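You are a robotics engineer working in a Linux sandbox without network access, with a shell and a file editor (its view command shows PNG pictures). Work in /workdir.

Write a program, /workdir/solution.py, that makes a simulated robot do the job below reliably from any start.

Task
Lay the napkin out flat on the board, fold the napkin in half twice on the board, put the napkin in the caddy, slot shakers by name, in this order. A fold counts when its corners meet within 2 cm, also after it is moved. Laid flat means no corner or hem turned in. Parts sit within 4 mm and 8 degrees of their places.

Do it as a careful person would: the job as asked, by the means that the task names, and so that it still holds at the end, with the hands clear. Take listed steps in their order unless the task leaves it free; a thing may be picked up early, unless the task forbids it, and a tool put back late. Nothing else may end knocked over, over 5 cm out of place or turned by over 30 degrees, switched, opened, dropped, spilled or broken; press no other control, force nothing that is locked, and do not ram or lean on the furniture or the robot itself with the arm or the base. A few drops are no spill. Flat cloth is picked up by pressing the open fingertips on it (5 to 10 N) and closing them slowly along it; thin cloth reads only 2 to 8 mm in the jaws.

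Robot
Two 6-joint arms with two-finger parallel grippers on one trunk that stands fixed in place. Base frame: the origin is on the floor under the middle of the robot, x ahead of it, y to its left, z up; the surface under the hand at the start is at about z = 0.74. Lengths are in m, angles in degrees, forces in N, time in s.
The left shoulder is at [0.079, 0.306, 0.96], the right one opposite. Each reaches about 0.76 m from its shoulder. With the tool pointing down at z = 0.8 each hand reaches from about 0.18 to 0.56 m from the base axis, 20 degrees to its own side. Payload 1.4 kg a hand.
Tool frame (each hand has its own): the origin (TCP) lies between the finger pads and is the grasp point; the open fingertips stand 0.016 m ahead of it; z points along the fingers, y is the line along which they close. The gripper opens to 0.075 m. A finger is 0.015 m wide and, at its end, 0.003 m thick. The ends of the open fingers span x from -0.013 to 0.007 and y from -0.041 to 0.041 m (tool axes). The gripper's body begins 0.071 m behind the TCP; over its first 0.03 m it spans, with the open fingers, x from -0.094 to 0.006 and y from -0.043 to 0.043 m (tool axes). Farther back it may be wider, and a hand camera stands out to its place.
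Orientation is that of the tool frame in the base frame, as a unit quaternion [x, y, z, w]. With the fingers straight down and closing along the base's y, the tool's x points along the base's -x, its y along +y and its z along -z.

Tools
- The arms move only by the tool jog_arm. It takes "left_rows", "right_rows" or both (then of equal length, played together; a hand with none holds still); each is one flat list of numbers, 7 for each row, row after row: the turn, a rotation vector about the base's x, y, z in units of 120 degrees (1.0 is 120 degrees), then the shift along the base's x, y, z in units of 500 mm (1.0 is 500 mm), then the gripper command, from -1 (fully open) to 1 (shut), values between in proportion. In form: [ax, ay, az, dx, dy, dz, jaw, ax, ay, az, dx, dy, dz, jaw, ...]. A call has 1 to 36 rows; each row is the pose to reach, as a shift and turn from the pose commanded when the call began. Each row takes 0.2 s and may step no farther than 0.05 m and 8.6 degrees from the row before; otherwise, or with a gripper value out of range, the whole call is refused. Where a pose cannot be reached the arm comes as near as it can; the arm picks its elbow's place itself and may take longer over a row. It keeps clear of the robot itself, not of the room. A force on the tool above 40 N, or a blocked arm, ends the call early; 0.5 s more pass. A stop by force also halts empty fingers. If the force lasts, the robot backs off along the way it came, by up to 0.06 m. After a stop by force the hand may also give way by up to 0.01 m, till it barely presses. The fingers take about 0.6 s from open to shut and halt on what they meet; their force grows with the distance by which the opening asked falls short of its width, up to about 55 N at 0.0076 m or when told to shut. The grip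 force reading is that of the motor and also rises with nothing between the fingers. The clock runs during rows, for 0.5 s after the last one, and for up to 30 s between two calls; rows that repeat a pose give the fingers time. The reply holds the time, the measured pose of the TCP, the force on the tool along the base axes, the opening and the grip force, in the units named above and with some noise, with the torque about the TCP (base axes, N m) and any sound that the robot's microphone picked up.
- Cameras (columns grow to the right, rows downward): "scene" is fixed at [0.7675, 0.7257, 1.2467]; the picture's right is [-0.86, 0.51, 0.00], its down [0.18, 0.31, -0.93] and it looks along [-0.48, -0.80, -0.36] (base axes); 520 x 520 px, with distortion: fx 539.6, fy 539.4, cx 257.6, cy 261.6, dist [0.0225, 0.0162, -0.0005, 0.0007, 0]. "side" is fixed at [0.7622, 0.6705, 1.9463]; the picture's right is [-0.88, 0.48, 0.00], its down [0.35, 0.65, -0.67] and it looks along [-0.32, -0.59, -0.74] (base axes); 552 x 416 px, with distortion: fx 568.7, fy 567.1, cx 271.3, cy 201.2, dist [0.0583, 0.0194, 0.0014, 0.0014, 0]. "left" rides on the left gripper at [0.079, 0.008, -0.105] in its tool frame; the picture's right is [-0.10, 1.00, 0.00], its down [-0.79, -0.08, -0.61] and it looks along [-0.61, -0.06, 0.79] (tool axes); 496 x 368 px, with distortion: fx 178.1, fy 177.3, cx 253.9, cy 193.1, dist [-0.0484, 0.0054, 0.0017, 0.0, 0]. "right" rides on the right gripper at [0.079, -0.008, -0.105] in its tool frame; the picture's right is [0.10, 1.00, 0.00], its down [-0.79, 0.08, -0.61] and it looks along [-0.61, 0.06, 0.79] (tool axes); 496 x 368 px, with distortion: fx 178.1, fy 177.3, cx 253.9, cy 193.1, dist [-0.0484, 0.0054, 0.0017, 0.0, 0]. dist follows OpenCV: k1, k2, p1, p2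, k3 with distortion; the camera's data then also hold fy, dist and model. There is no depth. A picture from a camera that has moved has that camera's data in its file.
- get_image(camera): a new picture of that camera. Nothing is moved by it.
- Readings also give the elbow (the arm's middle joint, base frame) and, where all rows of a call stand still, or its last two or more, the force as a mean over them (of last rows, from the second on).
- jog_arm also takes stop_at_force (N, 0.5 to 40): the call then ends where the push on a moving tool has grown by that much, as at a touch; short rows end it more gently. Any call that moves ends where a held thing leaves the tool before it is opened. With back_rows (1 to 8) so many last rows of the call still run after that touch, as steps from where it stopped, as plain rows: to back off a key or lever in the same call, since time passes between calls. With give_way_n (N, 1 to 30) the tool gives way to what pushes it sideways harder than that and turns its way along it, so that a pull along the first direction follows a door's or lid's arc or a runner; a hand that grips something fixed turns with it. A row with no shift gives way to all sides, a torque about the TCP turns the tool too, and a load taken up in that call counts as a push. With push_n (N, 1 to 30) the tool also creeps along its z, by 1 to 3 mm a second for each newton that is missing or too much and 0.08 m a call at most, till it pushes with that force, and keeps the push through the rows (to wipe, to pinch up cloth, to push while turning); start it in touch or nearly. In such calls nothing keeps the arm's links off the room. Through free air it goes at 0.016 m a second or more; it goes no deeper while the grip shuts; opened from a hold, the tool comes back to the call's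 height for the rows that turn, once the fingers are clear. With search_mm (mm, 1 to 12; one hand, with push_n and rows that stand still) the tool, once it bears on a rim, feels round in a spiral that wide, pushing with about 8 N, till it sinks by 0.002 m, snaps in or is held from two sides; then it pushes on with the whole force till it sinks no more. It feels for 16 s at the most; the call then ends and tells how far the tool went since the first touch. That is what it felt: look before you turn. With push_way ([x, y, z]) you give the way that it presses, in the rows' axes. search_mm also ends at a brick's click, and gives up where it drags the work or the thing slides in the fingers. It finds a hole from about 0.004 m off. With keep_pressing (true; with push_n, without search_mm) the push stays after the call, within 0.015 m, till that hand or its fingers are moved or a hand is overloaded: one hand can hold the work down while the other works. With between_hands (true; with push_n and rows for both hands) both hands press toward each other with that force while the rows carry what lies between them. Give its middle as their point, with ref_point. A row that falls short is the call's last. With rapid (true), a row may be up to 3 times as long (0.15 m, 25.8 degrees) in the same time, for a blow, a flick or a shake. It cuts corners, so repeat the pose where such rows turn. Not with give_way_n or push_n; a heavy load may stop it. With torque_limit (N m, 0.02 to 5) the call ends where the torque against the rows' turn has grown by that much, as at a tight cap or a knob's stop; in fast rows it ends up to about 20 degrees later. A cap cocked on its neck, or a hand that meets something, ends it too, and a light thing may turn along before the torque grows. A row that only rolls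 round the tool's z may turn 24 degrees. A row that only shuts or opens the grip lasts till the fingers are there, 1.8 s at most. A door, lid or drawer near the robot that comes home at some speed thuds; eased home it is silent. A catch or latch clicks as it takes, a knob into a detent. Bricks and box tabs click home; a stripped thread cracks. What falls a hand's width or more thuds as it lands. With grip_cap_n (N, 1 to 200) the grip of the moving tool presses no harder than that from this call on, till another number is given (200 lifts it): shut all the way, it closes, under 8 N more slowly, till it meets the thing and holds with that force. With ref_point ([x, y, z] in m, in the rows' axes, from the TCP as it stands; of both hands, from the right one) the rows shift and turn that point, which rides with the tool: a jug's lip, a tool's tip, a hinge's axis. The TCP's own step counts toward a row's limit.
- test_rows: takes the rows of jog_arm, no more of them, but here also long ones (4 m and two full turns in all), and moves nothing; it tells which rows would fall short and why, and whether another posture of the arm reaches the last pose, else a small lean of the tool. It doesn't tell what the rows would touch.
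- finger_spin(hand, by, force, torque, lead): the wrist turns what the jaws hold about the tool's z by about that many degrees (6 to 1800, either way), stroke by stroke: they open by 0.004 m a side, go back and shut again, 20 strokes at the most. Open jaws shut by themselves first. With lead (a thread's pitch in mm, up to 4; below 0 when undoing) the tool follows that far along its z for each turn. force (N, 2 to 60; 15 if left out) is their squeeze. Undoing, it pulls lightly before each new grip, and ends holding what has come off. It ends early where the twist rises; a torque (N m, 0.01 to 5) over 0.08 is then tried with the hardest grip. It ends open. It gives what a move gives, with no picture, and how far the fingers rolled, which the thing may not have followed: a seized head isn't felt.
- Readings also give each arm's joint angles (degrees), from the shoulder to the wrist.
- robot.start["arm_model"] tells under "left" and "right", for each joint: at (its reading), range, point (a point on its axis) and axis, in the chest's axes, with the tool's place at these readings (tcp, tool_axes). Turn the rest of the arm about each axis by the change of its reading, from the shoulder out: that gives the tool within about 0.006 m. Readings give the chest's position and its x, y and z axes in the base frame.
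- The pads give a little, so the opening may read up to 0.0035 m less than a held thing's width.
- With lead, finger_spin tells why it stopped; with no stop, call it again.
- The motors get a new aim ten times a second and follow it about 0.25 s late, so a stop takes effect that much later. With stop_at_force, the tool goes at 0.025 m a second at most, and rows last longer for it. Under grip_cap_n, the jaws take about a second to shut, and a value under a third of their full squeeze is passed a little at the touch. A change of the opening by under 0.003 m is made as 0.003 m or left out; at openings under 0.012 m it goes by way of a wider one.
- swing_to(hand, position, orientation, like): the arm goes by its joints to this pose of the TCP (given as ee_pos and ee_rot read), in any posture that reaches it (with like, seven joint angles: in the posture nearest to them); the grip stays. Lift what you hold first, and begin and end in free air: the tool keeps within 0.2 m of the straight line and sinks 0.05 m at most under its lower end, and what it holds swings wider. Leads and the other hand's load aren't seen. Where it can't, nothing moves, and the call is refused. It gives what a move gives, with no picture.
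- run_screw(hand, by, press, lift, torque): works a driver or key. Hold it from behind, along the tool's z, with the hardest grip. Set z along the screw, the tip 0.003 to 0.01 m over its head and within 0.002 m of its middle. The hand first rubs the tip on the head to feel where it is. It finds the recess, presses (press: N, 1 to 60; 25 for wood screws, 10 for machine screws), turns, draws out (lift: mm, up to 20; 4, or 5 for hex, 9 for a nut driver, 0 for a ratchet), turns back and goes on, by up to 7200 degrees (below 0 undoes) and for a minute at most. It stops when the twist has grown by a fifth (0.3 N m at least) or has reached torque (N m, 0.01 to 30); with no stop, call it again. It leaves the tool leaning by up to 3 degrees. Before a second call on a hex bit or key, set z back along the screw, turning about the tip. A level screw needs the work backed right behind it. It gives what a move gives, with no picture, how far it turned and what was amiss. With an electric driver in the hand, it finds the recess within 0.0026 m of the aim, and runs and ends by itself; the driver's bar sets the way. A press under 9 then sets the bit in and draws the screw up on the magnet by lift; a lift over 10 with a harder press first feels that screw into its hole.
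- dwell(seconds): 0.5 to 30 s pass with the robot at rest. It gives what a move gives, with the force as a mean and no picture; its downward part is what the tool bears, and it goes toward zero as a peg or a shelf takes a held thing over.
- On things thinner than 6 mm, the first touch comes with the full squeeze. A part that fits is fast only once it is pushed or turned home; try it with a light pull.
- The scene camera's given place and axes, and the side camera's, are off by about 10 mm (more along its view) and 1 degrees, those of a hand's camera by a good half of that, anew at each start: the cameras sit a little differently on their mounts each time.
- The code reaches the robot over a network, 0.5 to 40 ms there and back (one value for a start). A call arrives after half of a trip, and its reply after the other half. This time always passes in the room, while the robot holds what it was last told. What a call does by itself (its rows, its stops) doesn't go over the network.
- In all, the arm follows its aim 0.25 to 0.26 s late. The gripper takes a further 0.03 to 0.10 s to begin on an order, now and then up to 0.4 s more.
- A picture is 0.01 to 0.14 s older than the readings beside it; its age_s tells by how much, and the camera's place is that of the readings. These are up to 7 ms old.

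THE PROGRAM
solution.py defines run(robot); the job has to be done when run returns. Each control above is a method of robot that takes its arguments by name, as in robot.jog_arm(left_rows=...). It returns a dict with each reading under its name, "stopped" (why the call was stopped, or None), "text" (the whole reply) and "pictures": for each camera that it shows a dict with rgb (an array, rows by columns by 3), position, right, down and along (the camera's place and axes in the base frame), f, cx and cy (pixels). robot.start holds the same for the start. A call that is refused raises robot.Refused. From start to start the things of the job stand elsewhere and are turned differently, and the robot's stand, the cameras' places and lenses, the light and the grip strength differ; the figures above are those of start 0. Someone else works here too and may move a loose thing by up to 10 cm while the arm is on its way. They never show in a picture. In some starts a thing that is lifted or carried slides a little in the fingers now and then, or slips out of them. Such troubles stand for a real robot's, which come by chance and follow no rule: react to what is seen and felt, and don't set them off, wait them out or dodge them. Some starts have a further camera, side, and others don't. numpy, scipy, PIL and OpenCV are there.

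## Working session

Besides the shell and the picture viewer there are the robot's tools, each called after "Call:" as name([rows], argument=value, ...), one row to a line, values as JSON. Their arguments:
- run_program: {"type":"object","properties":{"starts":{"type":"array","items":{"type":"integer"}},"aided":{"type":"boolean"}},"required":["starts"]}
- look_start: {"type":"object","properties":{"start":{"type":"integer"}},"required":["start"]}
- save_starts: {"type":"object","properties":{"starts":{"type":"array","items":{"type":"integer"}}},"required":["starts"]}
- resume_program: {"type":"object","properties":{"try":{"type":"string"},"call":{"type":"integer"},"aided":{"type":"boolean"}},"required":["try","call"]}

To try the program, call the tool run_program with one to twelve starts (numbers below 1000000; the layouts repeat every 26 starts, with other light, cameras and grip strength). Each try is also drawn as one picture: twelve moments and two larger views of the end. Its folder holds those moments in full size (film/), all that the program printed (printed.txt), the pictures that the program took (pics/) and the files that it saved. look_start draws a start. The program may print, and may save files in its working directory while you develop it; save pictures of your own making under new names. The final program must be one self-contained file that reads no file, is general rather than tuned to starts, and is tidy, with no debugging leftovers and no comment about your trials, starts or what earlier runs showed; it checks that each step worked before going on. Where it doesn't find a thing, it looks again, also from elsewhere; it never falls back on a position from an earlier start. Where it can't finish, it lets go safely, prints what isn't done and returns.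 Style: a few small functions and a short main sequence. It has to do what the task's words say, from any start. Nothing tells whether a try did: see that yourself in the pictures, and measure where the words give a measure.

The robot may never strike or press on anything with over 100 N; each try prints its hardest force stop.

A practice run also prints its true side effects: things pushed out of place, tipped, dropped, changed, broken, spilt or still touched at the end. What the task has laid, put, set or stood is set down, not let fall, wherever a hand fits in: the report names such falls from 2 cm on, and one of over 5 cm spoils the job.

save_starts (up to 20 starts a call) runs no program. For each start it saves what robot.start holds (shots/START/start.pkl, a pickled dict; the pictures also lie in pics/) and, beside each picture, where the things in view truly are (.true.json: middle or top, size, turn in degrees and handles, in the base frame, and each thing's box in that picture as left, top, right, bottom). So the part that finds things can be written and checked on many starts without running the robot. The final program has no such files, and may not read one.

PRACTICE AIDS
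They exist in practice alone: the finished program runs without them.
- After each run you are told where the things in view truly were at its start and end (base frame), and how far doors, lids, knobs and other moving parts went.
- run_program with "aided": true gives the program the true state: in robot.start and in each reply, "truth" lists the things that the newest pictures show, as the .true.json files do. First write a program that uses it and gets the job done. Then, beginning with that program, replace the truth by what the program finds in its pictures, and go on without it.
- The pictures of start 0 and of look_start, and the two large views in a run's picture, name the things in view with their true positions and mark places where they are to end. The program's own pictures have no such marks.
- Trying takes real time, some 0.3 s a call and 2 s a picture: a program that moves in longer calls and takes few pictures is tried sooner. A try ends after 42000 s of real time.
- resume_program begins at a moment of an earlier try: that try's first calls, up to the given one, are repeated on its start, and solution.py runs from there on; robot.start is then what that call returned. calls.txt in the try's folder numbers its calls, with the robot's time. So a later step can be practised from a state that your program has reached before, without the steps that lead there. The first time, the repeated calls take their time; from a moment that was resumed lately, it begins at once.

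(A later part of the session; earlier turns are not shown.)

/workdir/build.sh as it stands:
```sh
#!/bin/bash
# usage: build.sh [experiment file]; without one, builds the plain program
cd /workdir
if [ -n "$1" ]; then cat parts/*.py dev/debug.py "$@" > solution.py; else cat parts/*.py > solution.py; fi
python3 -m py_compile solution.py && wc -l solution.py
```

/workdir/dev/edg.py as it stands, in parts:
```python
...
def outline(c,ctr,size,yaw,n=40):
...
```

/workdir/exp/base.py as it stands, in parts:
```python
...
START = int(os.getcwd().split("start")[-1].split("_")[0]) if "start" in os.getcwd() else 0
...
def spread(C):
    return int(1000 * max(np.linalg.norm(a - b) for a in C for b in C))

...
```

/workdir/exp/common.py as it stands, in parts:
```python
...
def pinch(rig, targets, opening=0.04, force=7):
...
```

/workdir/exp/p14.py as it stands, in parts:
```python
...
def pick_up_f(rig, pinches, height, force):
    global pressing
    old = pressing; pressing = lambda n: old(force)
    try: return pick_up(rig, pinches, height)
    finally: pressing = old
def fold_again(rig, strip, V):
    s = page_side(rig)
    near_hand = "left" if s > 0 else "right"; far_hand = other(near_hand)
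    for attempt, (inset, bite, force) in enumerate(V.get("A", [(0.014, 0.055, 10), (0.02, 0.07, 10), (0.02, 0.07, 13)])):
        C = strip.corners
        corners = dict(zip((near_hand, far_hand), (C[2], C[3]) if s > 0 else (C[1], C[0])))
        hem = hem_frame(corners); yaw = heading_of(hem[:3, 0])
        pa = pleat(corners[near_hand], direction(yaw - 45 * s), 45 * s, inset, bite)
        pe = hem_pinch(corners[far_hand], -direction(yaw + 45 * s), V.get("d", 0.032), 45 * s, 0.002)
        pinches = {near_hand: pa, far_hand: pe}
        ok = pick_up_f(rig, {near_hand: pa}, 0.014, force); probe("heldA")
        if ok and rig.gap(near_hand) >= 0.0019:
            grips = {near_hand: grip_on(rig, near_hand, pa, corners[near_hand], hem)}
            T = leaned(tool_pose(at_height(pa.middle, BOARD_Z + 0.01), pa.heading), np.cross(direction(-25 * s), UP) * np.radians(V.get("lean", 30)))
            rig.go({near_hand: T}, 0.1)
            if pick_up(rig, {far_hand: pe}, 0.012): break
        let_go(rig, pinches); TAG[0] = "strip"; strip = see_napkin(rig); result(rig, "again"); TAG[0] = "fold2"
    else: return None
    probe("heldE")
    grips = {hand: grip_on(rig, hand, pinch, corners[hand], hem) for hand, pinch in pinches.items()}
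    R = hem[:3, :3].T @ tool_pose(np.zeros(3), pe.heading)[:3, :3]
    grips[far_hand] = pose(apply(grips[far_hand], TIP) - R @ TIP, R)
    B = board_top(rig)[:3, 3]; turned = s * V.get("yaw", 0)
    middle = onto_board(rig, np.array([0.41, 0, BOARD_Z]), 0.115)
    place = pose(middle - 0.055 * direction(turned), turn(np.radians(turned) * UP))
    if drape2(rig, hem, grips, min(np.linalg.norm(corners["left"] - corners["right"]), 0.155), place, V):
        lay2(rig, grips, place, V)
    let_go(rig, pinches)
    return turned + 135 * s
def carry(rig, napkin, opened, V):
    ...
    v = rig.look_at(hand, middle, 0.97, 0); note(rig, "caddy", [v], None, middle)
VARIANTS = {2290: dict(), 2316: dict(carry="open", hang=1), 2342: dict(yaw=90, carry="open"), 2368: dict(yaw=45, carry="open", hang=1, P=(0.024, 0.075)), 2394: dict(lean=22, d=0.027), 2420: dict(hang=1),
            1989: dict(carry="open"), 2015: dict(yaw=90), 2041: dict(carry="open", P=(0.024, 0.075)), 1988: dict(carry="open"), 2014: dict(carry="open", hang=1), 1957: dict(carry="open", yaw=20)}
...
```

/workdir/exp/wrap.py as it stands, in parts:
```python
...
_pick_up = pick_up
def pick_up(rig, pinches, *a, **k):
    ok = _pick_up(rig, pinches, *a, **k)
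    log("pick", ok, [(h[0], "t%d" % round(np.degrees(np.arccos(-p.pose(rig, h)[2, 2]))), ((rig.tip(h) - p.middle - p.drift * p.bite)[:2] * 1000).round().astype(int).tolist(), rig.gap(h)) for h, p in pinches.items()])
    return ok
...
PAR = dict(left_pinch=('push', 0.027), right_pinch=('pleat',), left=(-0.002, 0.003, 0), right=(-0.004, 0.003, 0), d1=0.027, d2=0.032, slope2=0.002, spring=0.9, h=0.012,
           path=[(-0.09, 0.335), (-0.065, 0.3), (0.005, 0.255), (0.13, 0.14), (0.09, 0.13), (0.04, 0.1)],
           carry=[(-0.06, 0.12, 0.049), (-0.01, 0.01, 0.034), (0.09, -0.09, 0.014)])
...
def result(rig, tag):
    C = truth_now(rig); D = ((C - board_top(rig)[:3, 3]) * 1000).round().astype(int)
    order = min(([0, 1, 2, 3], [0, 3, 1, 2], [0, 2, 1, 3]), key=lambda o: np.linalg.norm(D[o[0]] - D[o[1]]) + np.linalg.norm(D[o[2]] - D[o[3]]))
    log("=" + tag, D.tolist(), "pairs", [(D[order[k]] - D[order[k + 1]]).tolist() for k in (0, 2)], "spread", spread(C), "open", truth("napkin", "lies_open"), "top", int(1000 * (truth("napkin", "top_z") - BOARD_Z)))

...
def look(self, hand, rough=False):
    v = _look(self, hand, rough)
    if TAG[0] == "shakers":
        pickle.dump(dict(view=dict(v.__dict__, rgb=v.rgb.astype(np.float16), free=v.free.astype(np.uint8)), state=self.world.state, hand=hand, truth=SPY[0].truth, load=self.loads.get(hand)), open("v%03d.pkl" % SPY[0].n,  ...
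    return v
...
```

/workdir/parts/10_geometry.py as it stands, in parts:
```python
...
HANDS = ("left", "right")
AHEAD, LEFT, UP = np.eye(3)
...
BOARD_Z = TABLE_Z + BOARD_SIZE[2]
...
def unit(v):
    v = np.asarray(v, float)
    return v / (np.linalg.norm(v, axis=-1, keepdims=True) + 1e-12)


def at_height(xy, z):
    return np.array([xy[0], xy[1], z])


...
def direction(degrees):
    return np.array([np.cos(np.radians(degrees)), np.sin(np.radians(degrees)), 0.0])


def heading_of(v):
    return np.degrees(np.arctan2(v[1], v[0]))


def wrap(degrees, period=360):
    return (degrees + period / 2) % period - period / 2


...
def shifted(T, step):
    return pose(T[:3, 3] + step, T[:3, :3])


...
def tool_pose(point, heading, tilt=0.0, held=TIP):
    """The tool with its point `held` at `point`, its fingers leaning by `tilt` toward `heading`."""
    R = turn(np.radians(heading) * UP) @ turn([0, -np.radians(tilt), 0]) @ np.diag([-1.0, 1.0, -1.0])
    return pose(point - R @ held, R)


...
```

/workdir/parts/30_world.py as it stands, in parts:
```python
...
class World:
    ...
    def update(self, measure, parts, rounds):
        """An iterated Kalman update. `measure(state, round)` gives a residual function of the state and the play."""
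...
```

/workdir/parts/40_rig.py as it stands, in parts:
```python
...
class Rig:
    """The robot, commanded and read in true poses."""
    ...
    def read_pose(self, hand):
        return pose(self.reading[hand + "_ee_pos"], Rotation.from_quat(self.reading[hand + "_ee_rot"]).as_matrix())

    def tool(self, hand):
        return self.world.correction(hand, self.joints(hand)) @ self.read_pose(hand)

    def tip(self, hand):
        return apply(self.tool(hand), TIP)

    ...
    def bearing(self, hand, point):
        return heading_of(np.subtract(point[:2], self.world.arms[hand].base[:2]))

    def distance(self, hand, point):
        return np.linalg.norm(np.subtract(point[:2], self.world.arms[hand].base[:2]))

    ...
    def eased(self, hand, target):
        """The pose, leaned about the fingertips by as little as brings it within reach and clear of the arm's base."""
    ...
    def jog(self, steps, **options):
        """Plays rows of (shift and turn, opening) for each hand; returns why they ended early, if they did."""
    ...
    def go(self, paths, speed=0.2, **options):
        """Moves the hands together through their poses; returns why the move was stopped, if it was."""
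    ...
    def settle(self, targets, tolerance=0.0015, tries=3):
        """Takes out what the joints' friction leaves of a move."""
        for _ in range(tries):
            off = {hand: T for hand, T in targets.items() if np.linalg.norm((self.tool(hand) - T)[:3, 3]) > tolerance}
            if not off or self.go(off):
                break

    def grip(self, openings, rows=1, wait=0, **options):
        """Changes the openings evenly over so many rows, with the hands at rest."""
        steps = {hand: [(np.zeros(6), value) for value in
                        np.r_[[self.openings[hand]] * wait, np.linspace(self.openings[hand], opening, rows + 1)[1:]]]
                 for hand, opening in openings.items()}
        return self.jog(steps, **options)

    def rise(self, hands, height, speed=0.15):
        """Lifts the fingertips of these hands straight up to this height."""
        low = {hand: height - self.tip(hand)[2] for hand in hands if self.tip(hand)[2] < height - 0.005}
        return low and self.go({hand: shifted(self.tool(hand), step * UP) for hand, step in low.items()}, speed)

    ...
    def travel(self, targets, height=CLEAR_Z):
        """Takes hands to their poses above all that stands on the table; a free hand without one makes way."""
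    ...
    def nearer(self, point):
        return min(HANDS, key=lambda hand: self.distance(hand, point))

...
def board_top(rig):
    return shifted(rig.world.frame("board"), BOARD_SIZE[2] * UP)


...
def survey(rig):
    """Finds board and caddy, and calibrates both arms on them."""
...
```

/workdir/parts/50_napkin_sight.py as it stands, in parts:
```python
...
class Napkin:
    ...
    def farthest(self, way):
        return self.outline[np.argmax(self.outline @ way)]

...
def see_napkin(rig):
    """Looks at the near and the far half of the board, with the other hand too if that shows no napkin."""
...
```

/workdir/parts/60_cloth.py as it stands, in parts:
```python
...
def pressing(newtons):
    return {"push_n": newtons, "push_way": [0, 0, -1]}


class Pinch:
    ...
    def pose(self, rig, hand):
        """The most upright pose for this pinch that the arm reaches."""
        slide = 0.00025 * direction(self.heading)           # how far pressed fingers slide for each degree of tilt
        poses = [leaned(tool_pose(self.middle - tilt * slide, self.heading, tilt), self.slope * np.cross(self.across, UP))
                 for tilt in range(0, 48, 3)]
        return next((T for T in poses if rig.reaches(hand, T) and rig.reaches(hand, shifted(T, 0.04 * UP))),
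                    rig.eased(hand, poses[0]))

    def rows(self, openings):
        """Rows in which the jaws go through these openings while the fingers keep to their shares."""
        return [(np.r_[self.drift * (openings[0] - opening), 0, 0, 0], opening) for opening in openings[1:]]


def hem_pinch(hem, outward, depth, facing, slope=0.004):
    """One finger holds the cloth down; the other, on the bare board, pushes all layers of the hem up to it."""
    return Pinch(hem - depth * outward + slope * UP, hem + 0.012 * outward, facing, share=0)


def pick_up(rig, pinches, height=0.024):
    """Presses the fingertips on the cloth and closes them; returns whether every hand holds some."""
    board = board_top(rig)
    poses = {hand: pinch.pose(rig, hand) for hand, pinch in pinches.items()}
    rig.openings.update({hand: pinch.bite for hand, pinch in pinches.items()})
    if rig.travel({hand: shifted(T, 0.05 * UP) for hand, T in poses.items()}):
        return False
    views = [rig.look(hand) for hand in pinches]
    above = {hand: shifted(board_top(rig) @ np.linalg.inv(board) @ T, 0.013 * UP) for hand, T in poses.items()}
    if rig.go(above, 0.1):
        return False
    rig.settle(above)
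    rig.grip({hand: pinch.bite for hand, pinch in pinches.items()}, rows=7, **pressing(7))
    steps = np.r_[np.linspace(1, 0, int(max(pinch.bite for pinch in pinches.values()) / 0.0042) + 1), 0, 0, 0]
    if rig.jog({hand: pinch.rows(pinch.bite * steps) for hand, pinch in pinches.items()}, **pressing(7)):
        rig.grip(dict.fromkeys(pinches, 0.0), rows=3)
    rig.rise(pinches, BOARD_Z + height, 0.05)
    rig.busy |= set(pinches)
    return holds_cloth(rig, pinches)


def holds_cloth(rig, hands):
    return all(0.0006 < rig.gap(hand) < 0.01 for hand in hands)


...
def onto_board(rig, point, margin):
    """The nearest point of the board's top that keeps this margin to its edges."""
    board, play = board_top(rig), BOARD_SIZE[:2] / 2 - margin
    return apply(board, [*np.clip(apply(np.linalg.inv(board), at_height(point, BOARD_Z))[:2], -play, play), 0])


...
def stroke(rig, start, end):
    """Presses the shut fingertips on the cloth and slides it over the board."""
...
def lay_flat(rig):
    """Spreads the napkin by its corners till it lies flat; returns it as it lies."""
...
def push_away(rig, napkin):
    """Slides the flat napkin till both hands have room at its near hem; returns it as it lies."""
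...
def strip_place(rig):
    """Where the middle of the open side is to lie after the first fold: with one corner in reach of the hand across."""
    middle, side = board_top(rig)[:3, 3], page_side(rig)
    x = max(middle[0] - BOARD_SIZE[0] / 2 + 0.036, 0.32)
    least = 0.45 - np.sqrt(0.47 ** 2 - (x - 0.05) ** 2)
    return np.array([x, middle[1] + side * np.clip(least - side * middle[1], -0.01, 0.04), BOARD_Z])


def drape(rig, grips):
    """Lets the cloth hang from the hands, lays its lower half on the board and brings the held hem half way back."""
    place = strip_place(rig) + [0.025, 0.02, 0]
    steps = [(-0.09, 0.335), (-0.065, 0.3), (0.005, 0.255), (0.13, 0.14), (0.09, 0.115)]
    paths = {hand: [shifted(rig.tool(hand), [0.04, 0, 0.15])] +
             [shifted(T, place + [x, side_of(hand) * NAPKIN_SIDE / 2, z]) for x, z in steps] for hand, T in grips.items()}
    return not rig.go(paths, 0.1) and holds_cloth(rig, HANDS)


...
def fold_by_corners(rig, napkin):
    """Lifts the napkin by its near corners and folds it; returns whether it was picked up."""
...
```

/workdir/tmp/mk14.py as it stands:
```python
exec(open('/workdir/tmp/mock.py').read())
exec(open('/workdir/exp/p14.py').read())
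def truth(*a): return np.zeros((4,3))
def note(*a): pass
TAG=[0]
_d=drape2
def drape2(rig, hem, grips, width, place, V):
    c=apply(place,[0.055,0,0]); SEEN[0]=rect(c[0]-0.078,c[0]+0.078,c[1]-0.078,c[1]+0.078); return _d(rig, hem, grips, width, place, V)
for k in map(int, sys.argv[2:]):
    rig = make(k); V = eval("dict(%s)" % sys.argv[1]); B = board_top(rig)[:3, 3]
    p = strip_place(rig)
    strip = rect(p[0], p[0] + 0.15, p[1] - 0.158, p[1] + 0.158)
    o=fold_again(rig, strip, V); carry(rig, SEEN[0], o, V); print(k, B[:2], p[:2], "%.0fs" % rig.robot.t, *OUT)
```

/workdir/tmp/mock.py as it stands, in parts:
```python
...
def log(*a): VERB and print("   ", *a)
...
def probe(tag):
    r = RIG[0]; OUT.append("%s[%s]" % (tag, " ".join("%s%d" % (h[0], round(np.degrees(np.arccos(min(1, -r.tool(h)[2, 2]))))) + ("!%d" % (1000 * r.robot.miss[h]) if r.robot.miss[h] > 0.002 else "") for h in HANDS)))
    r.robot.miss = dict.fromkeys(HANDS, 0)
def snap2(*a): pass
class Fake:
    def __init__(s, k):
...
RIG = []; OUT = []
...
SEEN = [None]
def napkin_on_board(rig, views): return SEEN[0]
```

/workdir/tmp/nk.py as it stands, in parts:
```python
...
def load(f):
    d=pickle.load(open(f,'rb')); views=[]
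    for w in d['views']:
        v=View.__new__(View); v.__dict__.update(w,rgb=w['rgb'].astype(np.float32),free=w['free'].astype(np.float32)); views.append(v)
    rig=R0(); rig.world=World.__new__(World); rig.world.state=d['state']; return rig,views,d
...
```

```bash
cd /workdir; cat > tmp/tq.py <<'E'
import pickle,glob,numpy as np,sys
from scipy.spatial.transform import Rotation
np.set_printoptions(suppress=True,precision=2,linewidth=200)
for d in sys.argv[1:]:
    c=pickle.load(open(glob.glob('/workdir/runs/%s*/calls.pkl'%d)[0],'rb')); print(d)
    J=[(i,kw,r) for i,(n,kw,r) in enumerate(c) if n=='jog_arm']
    for j,(i,kw,r) in enumerate(J):
        if kw.get('push_n',0)>=7 and J[j-1][1].get('push_n',0)<7:
            for h in ('left','right'):
                if h+'_rows' not in kw: continue
                R=Rotation.from_quat(r[h+'_ee_rot']).as_matrix(); p=J[j-1][2]; q=J[j+1][2]
                dF=np.subtract(r[h+'_contact_force'],p[h+'_contact_force']); dT=np.subtract(r[h+'_torque'],p[h+'_torque'])@R
                dR=np.degrees((Rotation.from_quat(r[h+'_ee_rot'])*Rotation.from_quat(p[h+'_ee_rot']).inv()).as_rotvec())@R
                dR2=np.degrees((Rotation.from_quat(q[h+'_ee_rot'])*Rotation.from_quat(r[h+'_ee_rot']).inv()).as_rotvec())@R
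                print('  ',i,h[0],'gap',r[h+'_finger_gap'],'F',np.array(r[h+'_contact_force'])@R,'T',np.array(r[h+'_torque'])@R,'dT',dT,'dR',dR,'dR2',dR2,'dz %.1f then %.1f'%(1000*(r[h+'_ee_pos'][2]-p[h+'_ee_pos'][2]),1000*(q[h+'_ee_pos'][2]-r[h+'_ee_pos'][2])),'->',q[h+'_finger_gap'])
E
python3 tmp/tq.py 107_start1988 107_start2014 107_start1957 106_start1962 106_start1931 107_start2290 107_start2394 107_start2420; python3 - <<'E'
import pickle
c=pickle.load(open('/workdir/runs/107_start1988/calls.pkl','rb'))
for i in range(141,146): print(c[i][0],{k:v for k,v in c[i][1].items() if 'rows' not in k}, c[i][2].get('text','')[:700].replace('\n',' | '))
E
```

```text
107_start1988
   118 l gap 0.0388 F [-0.32  1.63 -3.11] T [ 0.07 -0.02 -0.  ] dT [ 0.03 -0.03 -0.01] dR [ 0.91 -0.15  0.04] dR2 [1.21 0.69 0.02] dz -8.9 then -0.8 -> 0.0015
   118 r gap 0.0452 F [-0.09  0.13 -5.8 ] T [-0.18 -0.07 -0.02] dT [-0.2  -0.06  0.04] dR [ 0.43 -0.44  0.1 ] dR2 [-0.8   0.4   0.25] dz -9.1 then 0.0 -> 0.0019
   143 r gap 0.0547 F [ 2.07 -3.75 -8.12] T [ 0.2  -0.11  0.04] dT [ 0.12 -0.11  0.04] dR [-0.08  0.15  0.14] dR2 [ 0.02  1.19 -0.38] dz -9.9 then -0.2 -> 0.0023
   154 l gap 0.0441 F [ 3.   -0.22 -4.06] T [ 0.02 -0.02  0.04] dT [0.07 0.   0.06] dR [-0.13 -1.43  0.11] dR2 [-0.69 -2.48 -0.23] dz -7.5 then -0.3 -> 0.0023
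107_start2014
   70 l gap 0.0389 F [ 0.15  0.28 -1.88] T [ 0.07 -0.05 -0.  ] dT [ 0.03 -0.03  0.01] dR [0.22 0.08 0.15] dR2 [0.44 0.76 0.5 ] dz -10.6 then -0.6 -> 0.0019
   70 r gap 0.0451 F [-0.79  0.72 -5.39] T [-0.14 -0.06  0.04] dT [-0.08 -0.05  0.03] dR [ 0.29 -0.38  0.04] dR2 [-0.29  0.37  0.37] dz -8.8 then -0.1 -> 0.0017
   95 r gap 0.0547 F [ 0.69 -2.03 -7.92] T [ 0.21 -0.14  0.02] dT [ 0.13 -0.16  0.03] dR [-0.04  0.25 -0.  ] dR2 [ 0.24  1.12 -0.23] dz -9.2 then 0.1 -> 0.0026
   106 l gap 0.0437 F [ 0.69 -0.78 -5.86] T [-0.08 -0.01  0.  ] dT [-0.06 -0.03  0.01] dR [ 0.04 -0.62  0.15] dR2 [ 0.1  -2.86  0.16] dz -6.8 then -0.6 -> 0.0024
107_start1957
   119 l gap 0.0388 F [-0.78  2.3  -7.06] T [ 0.09 -0.05 -0.06] dT [ 0.07 -0.05 -0.1 ] dR [ 0.56 -0.12  0.  ] dR2 [0.18 0.72 0.45] dz -10.0 then 0.0 -> 0.0016
   119 r gap 0.0448 F [ 0.45 -1.46 -6.51] T [-0.14 -0.06  0.  ] dT [-0.18 -0.07  0.  ] dR [ 0.11 -0.57 -0.  ] dR2 [-1.45 -0.09  0.11] dz -8.9 then 0.1 -> 0.0022
   142 r gap 0.0548 F [-0.79 -2.24 -6.91] T [ 0.19 -0.13 -0.  ] dT [ 0.16 -0.13  0.02] dR [0.04 0.11 0.  ] dR2 [-1.02  1.3  -0.22] dz -11.6 then -1.0 -> 0.003
   153 l gap 0.0444 F [ 2.99 -0.48 -4.37] T [-0.06 -0.03  0.04] dT [-0.08 -0.02  0.04] dR [-0.11 -0.8   0.13] dR2 [-1.37 -0.21 -0.09] dz -9.0 then -0.7 -> 0.0
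   170 r gap 0.07 F [-0.05  0.65 -5.69] T [ 0.24 -0.04 -0.02] dT [ 0.28 -0.04 -0.02] dR [-0.87 -0.07 -0.  ] dR2 [ 0.76  0.84 -0.46] dz -9.9 then -1.2 -> 0.0028
   181 l gap 0.044 F [-1.81 -0.55 -4.32] T [-0.06 -0.01  0.02] dT [ 0.01 -0.09 -0.01] dR [-0.12 -0.8   0.13] dR2 [-1.23 -0.12 -0.09] dz -8.8 then -0.7 -> 0.0002
   195 r gap 0.0702 F [-1.63  6.72 -7.51] T [ 0.32 -0.06  0.02] dT [ 0.28 -0.    0.01] dR [-0.29  0.21  0.  ] dR2 [ 1.32  1.87 -0.45] dz -12.8 then 0.3 -> 0.0044
   207 l gap 0.0438 F [ 2.43 -0.45 -4.74] T [-0.07 -0.02 -0.03] dT [-0.11  0.04 -0.08] dR [-0.03 -0.11  0.  ] dR2 [-1.32 -0.46 -0.12] dz -10.6 then -0.1 -> 0.0
106_start1962
   72 l gap 0.0389 F [-0.35 -0.98 -1.97] T [ 0.03 -0.05 -0.04] dT [ 0.04  0.01 -0.03] dR [ 0.66 -0.12 -0.  ] dR2 [0.81 0.78 0.32] dz -12.1 then -0.9 -> 0.0016
   72 r gap 0.0449 F [ 1.32  1.65 -5.93] T [-0.17 -0.06 -0.03] dT [-0.15 -0.05 -0.03] dR [ 0.48 -0.54 -0.01] dR2 [-0.39  0.33  0.26] dz -8.7 then 0.3 -> 0.0018
   97 r gap 0.0446 F [ 0.32 -1.75 -5.15] T [ 0.1  -0.04 -0.01] dT [ 0.04 -0.02  0.  ] dR [-0.28  0.23 -0.26] dR2 [-1.51  1.18 -0.04] dz -9.1 then -0.5 -> 0.0016
   108 l gap 0.0444 F [ 5.61 -1.61 -4.61] T [ 0.05 -0.01 -0.04] dT [ 0.05 -0.02 -0.04] dR [-0.33 -1.36  0.  ] dR2 [ 0.13 -2.18  0.29] dz -5.8 then -0.3 -> 0.0023
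106_start1931
   135 l gap 0.0388 F [-0.53  2.37 -7.57] T [ 0.18 -0.13 -0.02] dT [ 0.2  -0.12 -0.03] dR [-0.05  0.11  0.1 ] dR2 [-0.19  0.67 -0.01] dz -9.6 then -0.3 -> 0.0017
   135 r gap 0.0456 F [ 0.65 -0.63 -7.  ] T [-0.15 -0.02  0.05] dT [-0.15 -0.09  0.01] dR [-0.04  0.11 -0.11] dR2 [-1.32  0.19  0.21] dz -9.2 then 0.1 -> 0.002
   161 r gap 0.0452 F [-0.34  0.26 -3.4 ] T [ 0.11 -0.06 -0.02] dT [ 0.07 -0.05 -0.02] dR [-0.98  0.02 -0.  ] dR2 [-0.49  0.94 -0.25] dz -7.6 then -1.1 -> 0.0017
   172 l gap 0.0391 F [-0.96  0.2  -4.01] T [-0.09  0.03 -0.  ] dT [-0.06  0.04 -0.03] dR [ 0.26 -0.56  0.02] dR2 [ 0.01 -0.11  0.  ] dz -7.6 then -0.4 -> 0.0027
107_start2290
   74 l gap 0.0389 F [ 0.16  1.43 -5.72] T [ 0.06 -0.01 -0.04] dT [ 0.08  0.01 -0.07] dR [ 0.01  0.25 -0.26] dR2 [-0.02  0.87 -0.16] dz -10.1 then -0.6 -> 0.0014
   74 r gap 0.0454 F [ 0.25 -0.56 -5.43] T [-0.13  0.06  0.01] dT [-0.13  0.06  0.02] dR [ 0.04 -0.1  -0.11] dR2 [-1.43  0.16  0.12] dz -6.5 then -0.4 -> 0.0022
   100 l gap 0.0551 F [-0.54 -2.68 -7.71] T [-0.26 -0.14  0.03] dT [-0.21 -0.11  0.02] dR [-0.05  0.1  -0.  ] dR2 [0.95 1.48 0.49] dz -10.0 then -1.3 -> 0.0022
   108 r gap 0.0446 F [-5.54 -1.1  -4.23] T [ 0.14  0.04 -0.01] dT [ 0.1   0.09 -0.01] dR [-0.03 -0.   -0.15] dR2 [ 0.78 -2.18 -0.1 ] dz -5.6 then -0.2 -> 0.0025
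   139 r gap 0.0472 F [-5.07 -0.69 -6.23] T [ 0.18  0.   -0.  ] dT [ 0.12  0.04 -0.01] dR [ 0.17 -0.56  0.06] dR2 [ 0.75 -1.7   0.04] dz -4.7 then -1.4 -> 0.0018
107_start2394
   72 l gap 0.0389 F [ 0.74  0.21 -6.52] T [ 0.04 -0.03 -0.05] dT [ 0.03 -0.04 -0.05] dR [ 0.21  0.09 -0.  ] dR2 [0.35 1.17 0.29] dz -9.4 then -0.3 -> 0.0019
   72 r gap 0.0455 F [ 1.38 -0.31 -6.43] T [-0.13  0.01 -0.02] dT [-0.18  0.05  0.  ] dR [0. 0. 0.] dR2 [-1.43 -0.44  0.11] dz -3.2 then -0.3 -> 0.0026
   101 l gap 0.0548 F [-0.52  0.55 -5.82] T [ 0.1   0.02 -0.02] dT [0.13 0.01 0.02] dR [0.88 0.55 0.25] dR2 [0.27 0.77 0.25] dz -4.6 then -1.4 -> 0.0063
   112 r gap 0.0389 F [-4.57 -0.31 -3.41] T [ 0.08  0.1  -0.03] dT [ 0.14  0.1  -0.02] dR [ 0.1  -0.22  0.08] dR2 [ 0.93 -2.25 -0.19] dz -2.1 then 0.0 -> 0.0022
107_start2420
   70 l gap 0.039 F [ 0.01  1.06 -5.83] T [ 0.07 -0.04 -0.04] dT [ 0.11 -0.04 -0.08] dR [ 0.31 -0.11  0.1 ] dR2 [-0.02  0.87  0.14] dz -10.4 then -0.6 -> 0.0018
   70 r gap 0.0452 F [ 1.78  0.04 -4.92] T [-0.1   0.03  0.01] dT [-0.11  0.03  0.  ] dR [0. 0. 0.] dR2 [-0.9  -0.23 -0.15] dz -4.0 then -0.4 -> 0.0086
   96 l gap 0.0551 F [ 0.04 -0.59 -7.89] T [-0.25 -0.14  0.01] dT [-0.21 -0.15 -0.  ] dR [-0.26  0.01  0.  ] dR2 [ 0.78  1.35 -0.02] dz -10.0 then -0.8 -> 0.0023
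   107 r gap 0.0447 F [-6.62 -1.35 -2.46] T [0.08 0.07 0.  ] dT [0.09 0.1  0.02] dR [ 0.08 -0.21 -0.02] dR2 [ 0.86 -2.27 -0.1 ] dz -5.6 then -0.7 -> 0.0018
   135 r gap 0.0468 F [-4.94 -0.09 -7.33] T [ 0.15  0.03 -0.01] dT [ 0.12  0.01 -0.02] dR [-0.07 -0.61 -0.18] dR2 [ 0.7  -2.79 -0.26] dz -5.5 then -1.3 -> 0.0034
get_image {'camera': 'right'} taken
jog_arm {} t: 193.4 | left_ee_pos: [0.2557, 0.5023, 0.9871] | left_ee_rot: [-0.352, 0.935, -0.009, -0.042] | left_contact_force: [0.6, -0.3, 1.1] | left_torque: [0.03, -0.06, -0.01] | left_finger_gap: 0.0391 | left_finger_force: 0.1 | left_joint angles: [-44.8, 16.2, 0.0, 85.5, 83.1, 91.0, -3.5] | left_elbow: [0.1259, 0.3661, 1.2139] | right_ee_pos: [0.3745, -0.0448, 0.789] | right_ee_rot: [0.3, 0.954, -0.012, -0.018] | right_contact_force: [-1.6, -0.5, 1.9] | right_torque: [-0.07, 0.04, 0.0] | right_finger_gap: 0.0547 | right_finger_force: 0.2 | right_joint angles: [33.0, 45.1, 0.0, 86.7, 50.7, 89.3, 68.0] | right_elbow: [0.234, -0.1871, 1.146] | right joints allow a turn about the tool's z of: [50.0, -190.0] | chest position: [0.0002, 
jog_arm {'push_n': 10, 'push_way': [0, 0, -1]} t: 195.3 | left_ee_pos: [0.2557, 0.5024, 0.9871] | left_ee_rot: [-0.352, 0.935, -0.009, -0.042] | left_contact_force: [0.0, -0.8, 0.0] | left_mean force: [-0.04, -0.35, -0.22] | left_torque: [0.03, 0.01, -0.01] | left_finger_gap: 0.0391 | left_finger_force: 0.1 | left_joint angles: [-44.8, 16.2, 0.0, 85.5, 83.1, 91.0, -3.5] | left_elbow: [0.1259, 0.3661, 1.2139] | right_ee_pos: [0.3744, -0.0451, 0.7791] | right_ee_rot: [0.301, 0.953, -0.011, -0.019] | right_contact_force: [-3.5, -1.8, 8.3] | right_mean force: [-1.22, -0.59, 5.08] | right_torque: [-0.23, 0.02, -0.03] | right_finger_gap: 0.0547 | right_finger_force: 0.4 | right_joint angles: [32.9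, 46.1, 0.0, 87.4, 48.9, 89.1, 68.0] | right_elbow: [0.2371, -0.1859, 1.1429] | right
jog_arm {'push_n': 10, 'push_way': [0, 0, -1]} t: 203.8 | left_ee_pos: [0.2556, 0.5024, 0.9871] | left_ee_rot: [-0.352, 0.935, -0.009, -0.042] | left_contact_force: [-0.3, -0.9, -1.1] | left_mean force: [-0.03, -0.33, -0.17] | left_torque: [0.0, 0.01, 0.0] | left_finger_gap: 0.0391 | left_finger_force: 0.2 | left_joint angles: [-44.9, 16.2, 0.0, 85.5, 83.1, 91.0, -3.5] | left_elbow: [0.1259, 0.3661, 1.2139] | right_ee_pos: [0.3717, -0.0453, 0.7789] | right_ee_rot: [0.298, 0.954, -0.008, -0.029] | right_contact_force: [-2.4, -2.1, 12.1] | right_mean force: [-2.24, -2.57, 11.4] | right_torque: [-0.08, -0.12, -0.03] | right_finger_gap: 0.0023 | right_finger_force: 15.9 | right_joint angles: [32.7, 46.1, 0.0, 87.7, 49.0, 88.1, 67.4] | right_elbow: [0.2371, -0.1859, 1.1429] | rig
jog_arm {} t: 204.7 | left_ee_pos: [0.2556, 0.5024, 0.9871] | left_ee_rot: [-0.352, 0.935, -0.009, -0.042] | left_contact_force: [0.3, -0.4, -1.1] | left_torque: [-0.01, 0.02, -0.05] | left_finger_gap: 0.0391 | left_finger_force: 0.1 | left_joint angles: [-44.9, 16.2, 0.0, 85.5, 83.1, 91.0, -3.5] | left_elbow: [0.1259, 0.3661, 1.2139] | right_ee_pos: [0.3719, -0.0457, 0.7793] | right_ee_rot: [0.299, 0.954, -0.008, -0.029] | right_contact_force: [-2.3, -1.7, 7.3] | right_torque: [-0.01, -0.1, 0.0] | right_finger_gap: 0.0023 | right_finger_force: 16.5 | right_joint angles: [32.6, 46.1, 0.0, 87.7, 49.1, 88.1, 67.4] | right_elbow: [0.2369, -0.187, 1.143] | right joints allow a turn about the tool's z of: [50.0, -190.0] | chest position: [0.0
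```

```bash
cd /workdir; python3 - <<'E'
import re
p='parts/60_cloth.py'; s=open(p).read()
old=s[s.index('def pick_up('):s.index('def holds_cloth')]
new='''def level(rig, hands):
    """Presses the open fingertips down and rocks each hand toward its finger that bears nothing yet."""
    rig.grip({hand: rig.openings[hand] for hand in hands}, rows=10, **pressing(9))
    axes = {hand: rig.read_pose(hand)[:3, 0] for hand in hands}
    ways = {hand: np.sign(axis @ rig.reading[hand + "_torque"]) for hand, axis in axes.items()}
    for _ in range(7):
        rocks = {hand: ways[hand] * axis * (ways[hand] * axis @ rig.reading[hand + "_torque"] > 0.03) for hand, axis in axes.items()}
        rocked(rig, axes)
        if not np.any(list(rocks.values())):
            break
        rig.jog({hand: [(np.r_[0, 0, 0, 0.018 * rock], rig.openings[hand])] * 2 for hand, rock in rocks.items()}, **pressing(9))


def pick_up(rig, pinches, height=0.024):
    """Presses the fingertips on the cloth and closes them; returns whether every hand holds some."""
    board = board_top(rig)
    poses = {hand: pinch.pose(rig, hand) for hand, pinch in pinches.items()}
    rig.openings.update({hand: pinch.bite for hand, pinch in pinches.items()})
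    if rig.travel({hand: shifted(T, 0.05 * UP) for hand, T in poses.items()}):
        return False
    views = [rig.look(hand) for hand in pinches]
    above = {hand: shifted(board_top(rig) @ np.linalg.inv(board) @ T, 0.013 * UP) for hand, T in poses.items()}
    if rig.go(above, 0.1):
        return False
    rig.settle(above)
    level(rig, pinches)
    steps = np.r_[np.linspace(1, 0, int(max(pinch.bite for pinch in pinches.values()) / 0.0042) + 1), 0, 0, 0]
    if rig.jog({hand: pinch.rows(pinch.bite * steps) for hand, pinch in pinches.items()}, **pressing(7)):
        rig.grip(dict.fromkeys(pinches, 0.0), rows=3)
    rig.jog({hand: [(np.r_[0.01 * k * UP, 0, 0, 0], 0.0) for k in (1, 2)] for hand in pinches})
    rig.rise(pinches, BOARD_Z + height, 0.05)
    rig.busy |= set(pinches)
    return holds_cloth(rig, pinches)


'''
s=s.replace(old,new).replace("place = strip_place(rig) + [0.025, 0.02, 0]","place = strip_place(rig) + [0.025, 0.008, 0]")
open(p,'w').write(s)
s=open('exp/wrap.py').read()
s=s.replace('''def pick_up(rig, pinches, *a, **k):
    ok = _pick_up(rig, pinches, *a, **k)
''','''ROCK = []
def rocked(rig, axes): ROCK.append([round(float(a @ rig.reading[h + "_torque"]) * 100) for h, a in axes.items()] + [round(rig.reading[h + "_contact_force"][2]) for h in axes])
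def pick_up(rig, pinches, *a, **k):
    ROCK[:] = []; ok = _pick_up(rig, pinches, *a, **k); log("rock", np.array(ROCK).T.tolist())
''')
open('exp/wrap.py','w').write(s)
s=open('exp/p14.py').read()
s=s[:s.index('VARIANTS')]
s=s.replace("ok = pick_up_f(rig, {near_hand: pa}, 0.014, force)","ok = pick_up(rig, {near_hand: pa}, 0.014)").replace("rig.gap(near_hand) >= 0.0019:","0.0018 <= rig.gap(near_hand) < 0.004:")
s=s.replace("[(0.014, 0.055, 10), (0.02, 0.07, 10), (0.02, 0.07, 13)]","[(0.013, 0.052, 10), (0.016, 0.06, 10)]")
s=s.replace("            if pick_up(rig, {far_hand: pe}, 0.012): break","""            rig.openings[far_hand] = pe.bite; rig.travel({far_hand: shifted(pe.pose(rig, far_hand), 0.07 * UP)})
            seen = napkin_on_board(rig, [rig.look(far_hand)]); E = seen.farthest(-direction(yaw + 45 * s)); log("E moved", ((E - corners[far_hand]) * 1000).round())
            if np.linalg.norm(E - corners[far_hand]) < 0.035:
                corners[far_hand] = E; pe = pinches[far_hand] = hem_pinch(E, -direction(yaw + 45 * s), V.get("d", 0.032), 45 * s, 0.002)
            if pick_up(rig, {far_hand: pe}, 0.012): break""")
s=s.replace("BOARD_Z]), 0.115)","BOARD_Z]), 0.145)")
s+='''
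def open_corner(n, opened):
    yaw = opened + wrap(n.yaw + 45 - opened, 90)
    near = n.outline[np.linalg.norm(n.outline - n.farthest(direction(yaw)), axis=1) < 0.08]
    normals = [direction(yaw + a) for a in (45, -45)]
    return at_height(sum((near @ v).max() * v for v in normals), BOARD_Z), normals
def tap(rig, start, end, gap=0.0):
    hand = min(HANDS, key=lambda hand: rig.distance(hand, start))
    heading = rig.bearing(hand, start) / 2; heading += wrap(heading_of(end - start) + (0 if gap else 90) - heading, 180)
    above = {hand: rig.eased(hand, tool_pose(onto_board(rig, start, 0.006) + 0.015 * UP, heading))}
    rig.openings[hand] = gap
    if not rig.travel(above):
        rig.settle(above, 0.002); rig.grip({hand: gap}, rows=8, **pressing(5))
        for share in (1, 0.7): rig.go({hand: shifted(rig.tool(hand), share * (end - rig.tip(hand)) * [1, 1, 0])}, 0.04, **pressing(3))
        rig.go({hand: shifted(rig.tool(hand), 0.012 * unit(start - end) + 0.012 * UP)}, 0.06)
    rig.rise([hand], BOARD_Z + 0.04, 0.08)
def gather(rig, n, opened, steps):
    corner, normals = open_corner(n, opened); out = unit(sum(normals)); log("corner", ((corner - board_top(rig)[:3, 3]) * 1000).round(), round(heading_of(out)))
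    for kind, *a in steps:
        if kind == "tap":
            k, side, depth = a[:3]; p = corner - side * normals[1 - k]
            tap(rig, p + 0.016 * normals[k], p - (depth + 0.003) * normals[k], *a[3:]); corner = corner - depth * normals[k]
        elif kind == "pull":
            stroke(rig, corner - a[0] * out, corner + (a[1] - a[0]) * out); corner = corner + a[1] * out
        elif kind == "notch":
            inset, gap, push = a; hand = rig.nearer(corner); heading = wrap(heading_of(out), 180)
            above = {hand: rig.eased(hand, tool_pose(corner - inset * out + 0.015 * UP, heading))}; rig.openings[hand] = 0.075
            rig.travel(above); rig.settle(above); level(rig, [hand])
            rig.jog({hand: [(np.r_[-push * u * out, 0, 0, 0], 0.075 + u * (gap - 0.075)) for u in np.r_[np.linspace(0, 1, 14)[1:], 1, 1]]}, **pressing(6))
            rig.grip({hand: 0.06}, rows=3); rig.rise([hand], BOARD_Z + 0.06, 0.08); corner = corner - (push + inset - gap / 2) * out
        probe("g" + kind)
T = lambda d, g=0.0: [("tap", 0, 0.035, d, g), ("tap", 1, 0.025, d, g), ("tap", 0, 0.018, 0.01, g), ("pull", 0.018, 0.03)]
T1 = lambda d, g=0.0: [("tap", 1, 0.035, d, g), ("tap", 0, 0.025, d, g), ("tap", 1, 0.018, 0.01, g), ("pull", 0.018, 0.03)]
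N = lambda *a: [("notch", *a), ("pull", 0.018, 0.03)]
DRAG = [(-0.11, 0.29), (-0.03, 0.22), (0.06, 0.15), (0.13, 0.13), (0.09, 0.115)]
VARIANTS = {2446: dict(g=[T(0.03), T(0.02)]), 2472: dict(g=[T1(0.02), T1(0.02)]), 2498: dict(g=[N(0.025, 0.025, 0.01), T(0.02)]), 2524: dict(g=[T(0.03, 0.03), N(0.02, 0.02, 0.005)], steps=DRAG), 2550: dict(g=[N(0.02, 0.015, 0.02), N(0.02, 0.015, 0.0)], steps=DRAG),
            2576: dict(g=[T1(0.04), T(0.02)]),
            2067: dict(g=[T(0.03), T(0.02)]), 2093: dict(g=[T1(0.03), N(0.02, 0.02, 0.005)], steps=DRAG), 2119: dict(g=[N(0.025, 0.025, 0.01), T1(0.02)]), 2040: dict(g=[T(0.04), T(0.02)]), 2066: dict(g=[T(0.03, 0.03), T(0.02)], steps=DRAG), 2092: dict(g=[N(0.02, 0.015, 0.02), T(0.02)])}
def experiment(robot):
    V = VARIANTS[START]; PAR.update(left=(0.002, 0.011, 0), right=(-0.005, -0.002, 0)); log("V", list(V)); CAP[0] = 190
    rig = Rig(robot); survey(rig); RIG[:] = [rig]
    n = lay_flat(rig); log("FLAT"); CAP[0] = 380
    while not fold_by_corners(rig, push_away(rig, n)): n = lay_flat(rig)
    TAG[0] = "strip"; n = see_napkin(rig); result(rig, "strip")
    TAG[0] = "fold2"; opened = fold_again(rig, n, V); TAG[0] = "square"; n = see_napkin(rig); result(rig, "square")
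    for k, steps in enumerate(V["g"]):
        if opened is not None and spread(truth("napkin", "own_corners")) < 100:
            log("G", steps); gather(rig, n, opened, steps); TAG[0] = "tidy%d" % k; n = see_napkin(rig); result(rig, "tidy")
'''
open('exp/p15.py','w').write(s)
s=open('tmp/mock.py').read().replace("def snap2(*a): pass","def snap2(*a): pass\ndef rocked(*a): pass"); open('tmp/mock.py','w').write(s)
s=open('tmp/mk14.py').read().replace('p14','p15').replace("carry(rig, SEEN[0], o, V)","[gather(rig, SEEN[0], o, g) for g in (T(0.03),T1(0.02,0.03),N(0.02,0.02,0.01))]").replace("    o=fold","    SEEN[0]=strip; o=fold"); open('tmp/mk15.py','w').write(s)
E
python3 tmp/mk15.py '' 2 13 12;  for s in 2446 2576 2067 2093 2119 2040 2066 2092; do echo -n "$((s%26)) "; done; ./build.sh exp/base.py exp/wrap.py exp/p15.py
```

```text
2 [0.515 0.082] [0.361 0.098] 146s heldA[l0 r0] heldE[l30 r9] top2[l40 r21] laid2[l33 r15] placed2[l30 r0] gtap[l0 r0] gtap[l0 r0] gtap[l0 r0] gpull[l0 r0] gtap[l0 r0] gtap[l0 r0] gtap[l0 r0] gpull[l0 r0] gnotch[l0 r0] gpull[l0 r0]
13 [ 0.44 -0.26] [ 0.32 -0.25] 140s heldA[l0 r0] heldE[l21 r30] top2[l30 r47] laid2[l27 r28] placed2[l3 r30] gtap[l0 r0] gtap[l0 r0] gtap[l0 r0] gpull[l0 r0] gtap[l0 r0] gtap[l0 r0] gtap[l0 r0] gpull[l0 r0] gnotch[l0 r0] gpull[l0 r0]
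12 [ 0.509 -0.205] [ 0.355 -0.195] 139s heldA[l0 r0] heldE[l18 r30] top2[l27 r41] laid2[l27 r29] placed2[l3 r30] gtap[l0 r0] gtap[l0 r0] gtap[l0 r0] gpull[l0 r0] gtap[l0 r0] gtap[l0 r0] gtap[l0 r0] gpull[l0 r0] gnotch[l0 r0] gpull[l0 r0]
2 2 13 13 13 12 12 12 1660 solution.py
```

```bash
cd /workdir; python3 - <<'E'
p='parts/60_cloth.py'; s=open(p).read()
old=s[s.index('    ways = {hand: np.sign'):s.index('def pick_up(')]
new='''    for _ in range(7):
        torques = {hand: axis @ rig.reading[hand + "_torque"] for hand, axis in axes.items()}
        rocked(rig, axes)
        if max(map(abs, torques.values())) < 0.05:
            break
        rocks = {hand: np.clip(0.11 * torques[hand], -0.022, 0.022) * axis for hand, axis in axes.items()}
        rig.jog({hand: [(np.r_[0, 0, 0, rock], rig.openings[hand])] * 2 for hand, rock in rocks.items()}, **pressing(9))


'''
open(p,'w').write(s.replace(old,new))
E
./build.sh exp/base.py exp/wrap.py exp/p15.py; python3 tmp/mk15.py '' 2 | cut -c1-80
```

```text
1660 solution.py
2 [0.515 0.082] [0.361 0.098] 146s heldA[l0 r0] heldE[l30 r9] top2[l40 r21] laid
```

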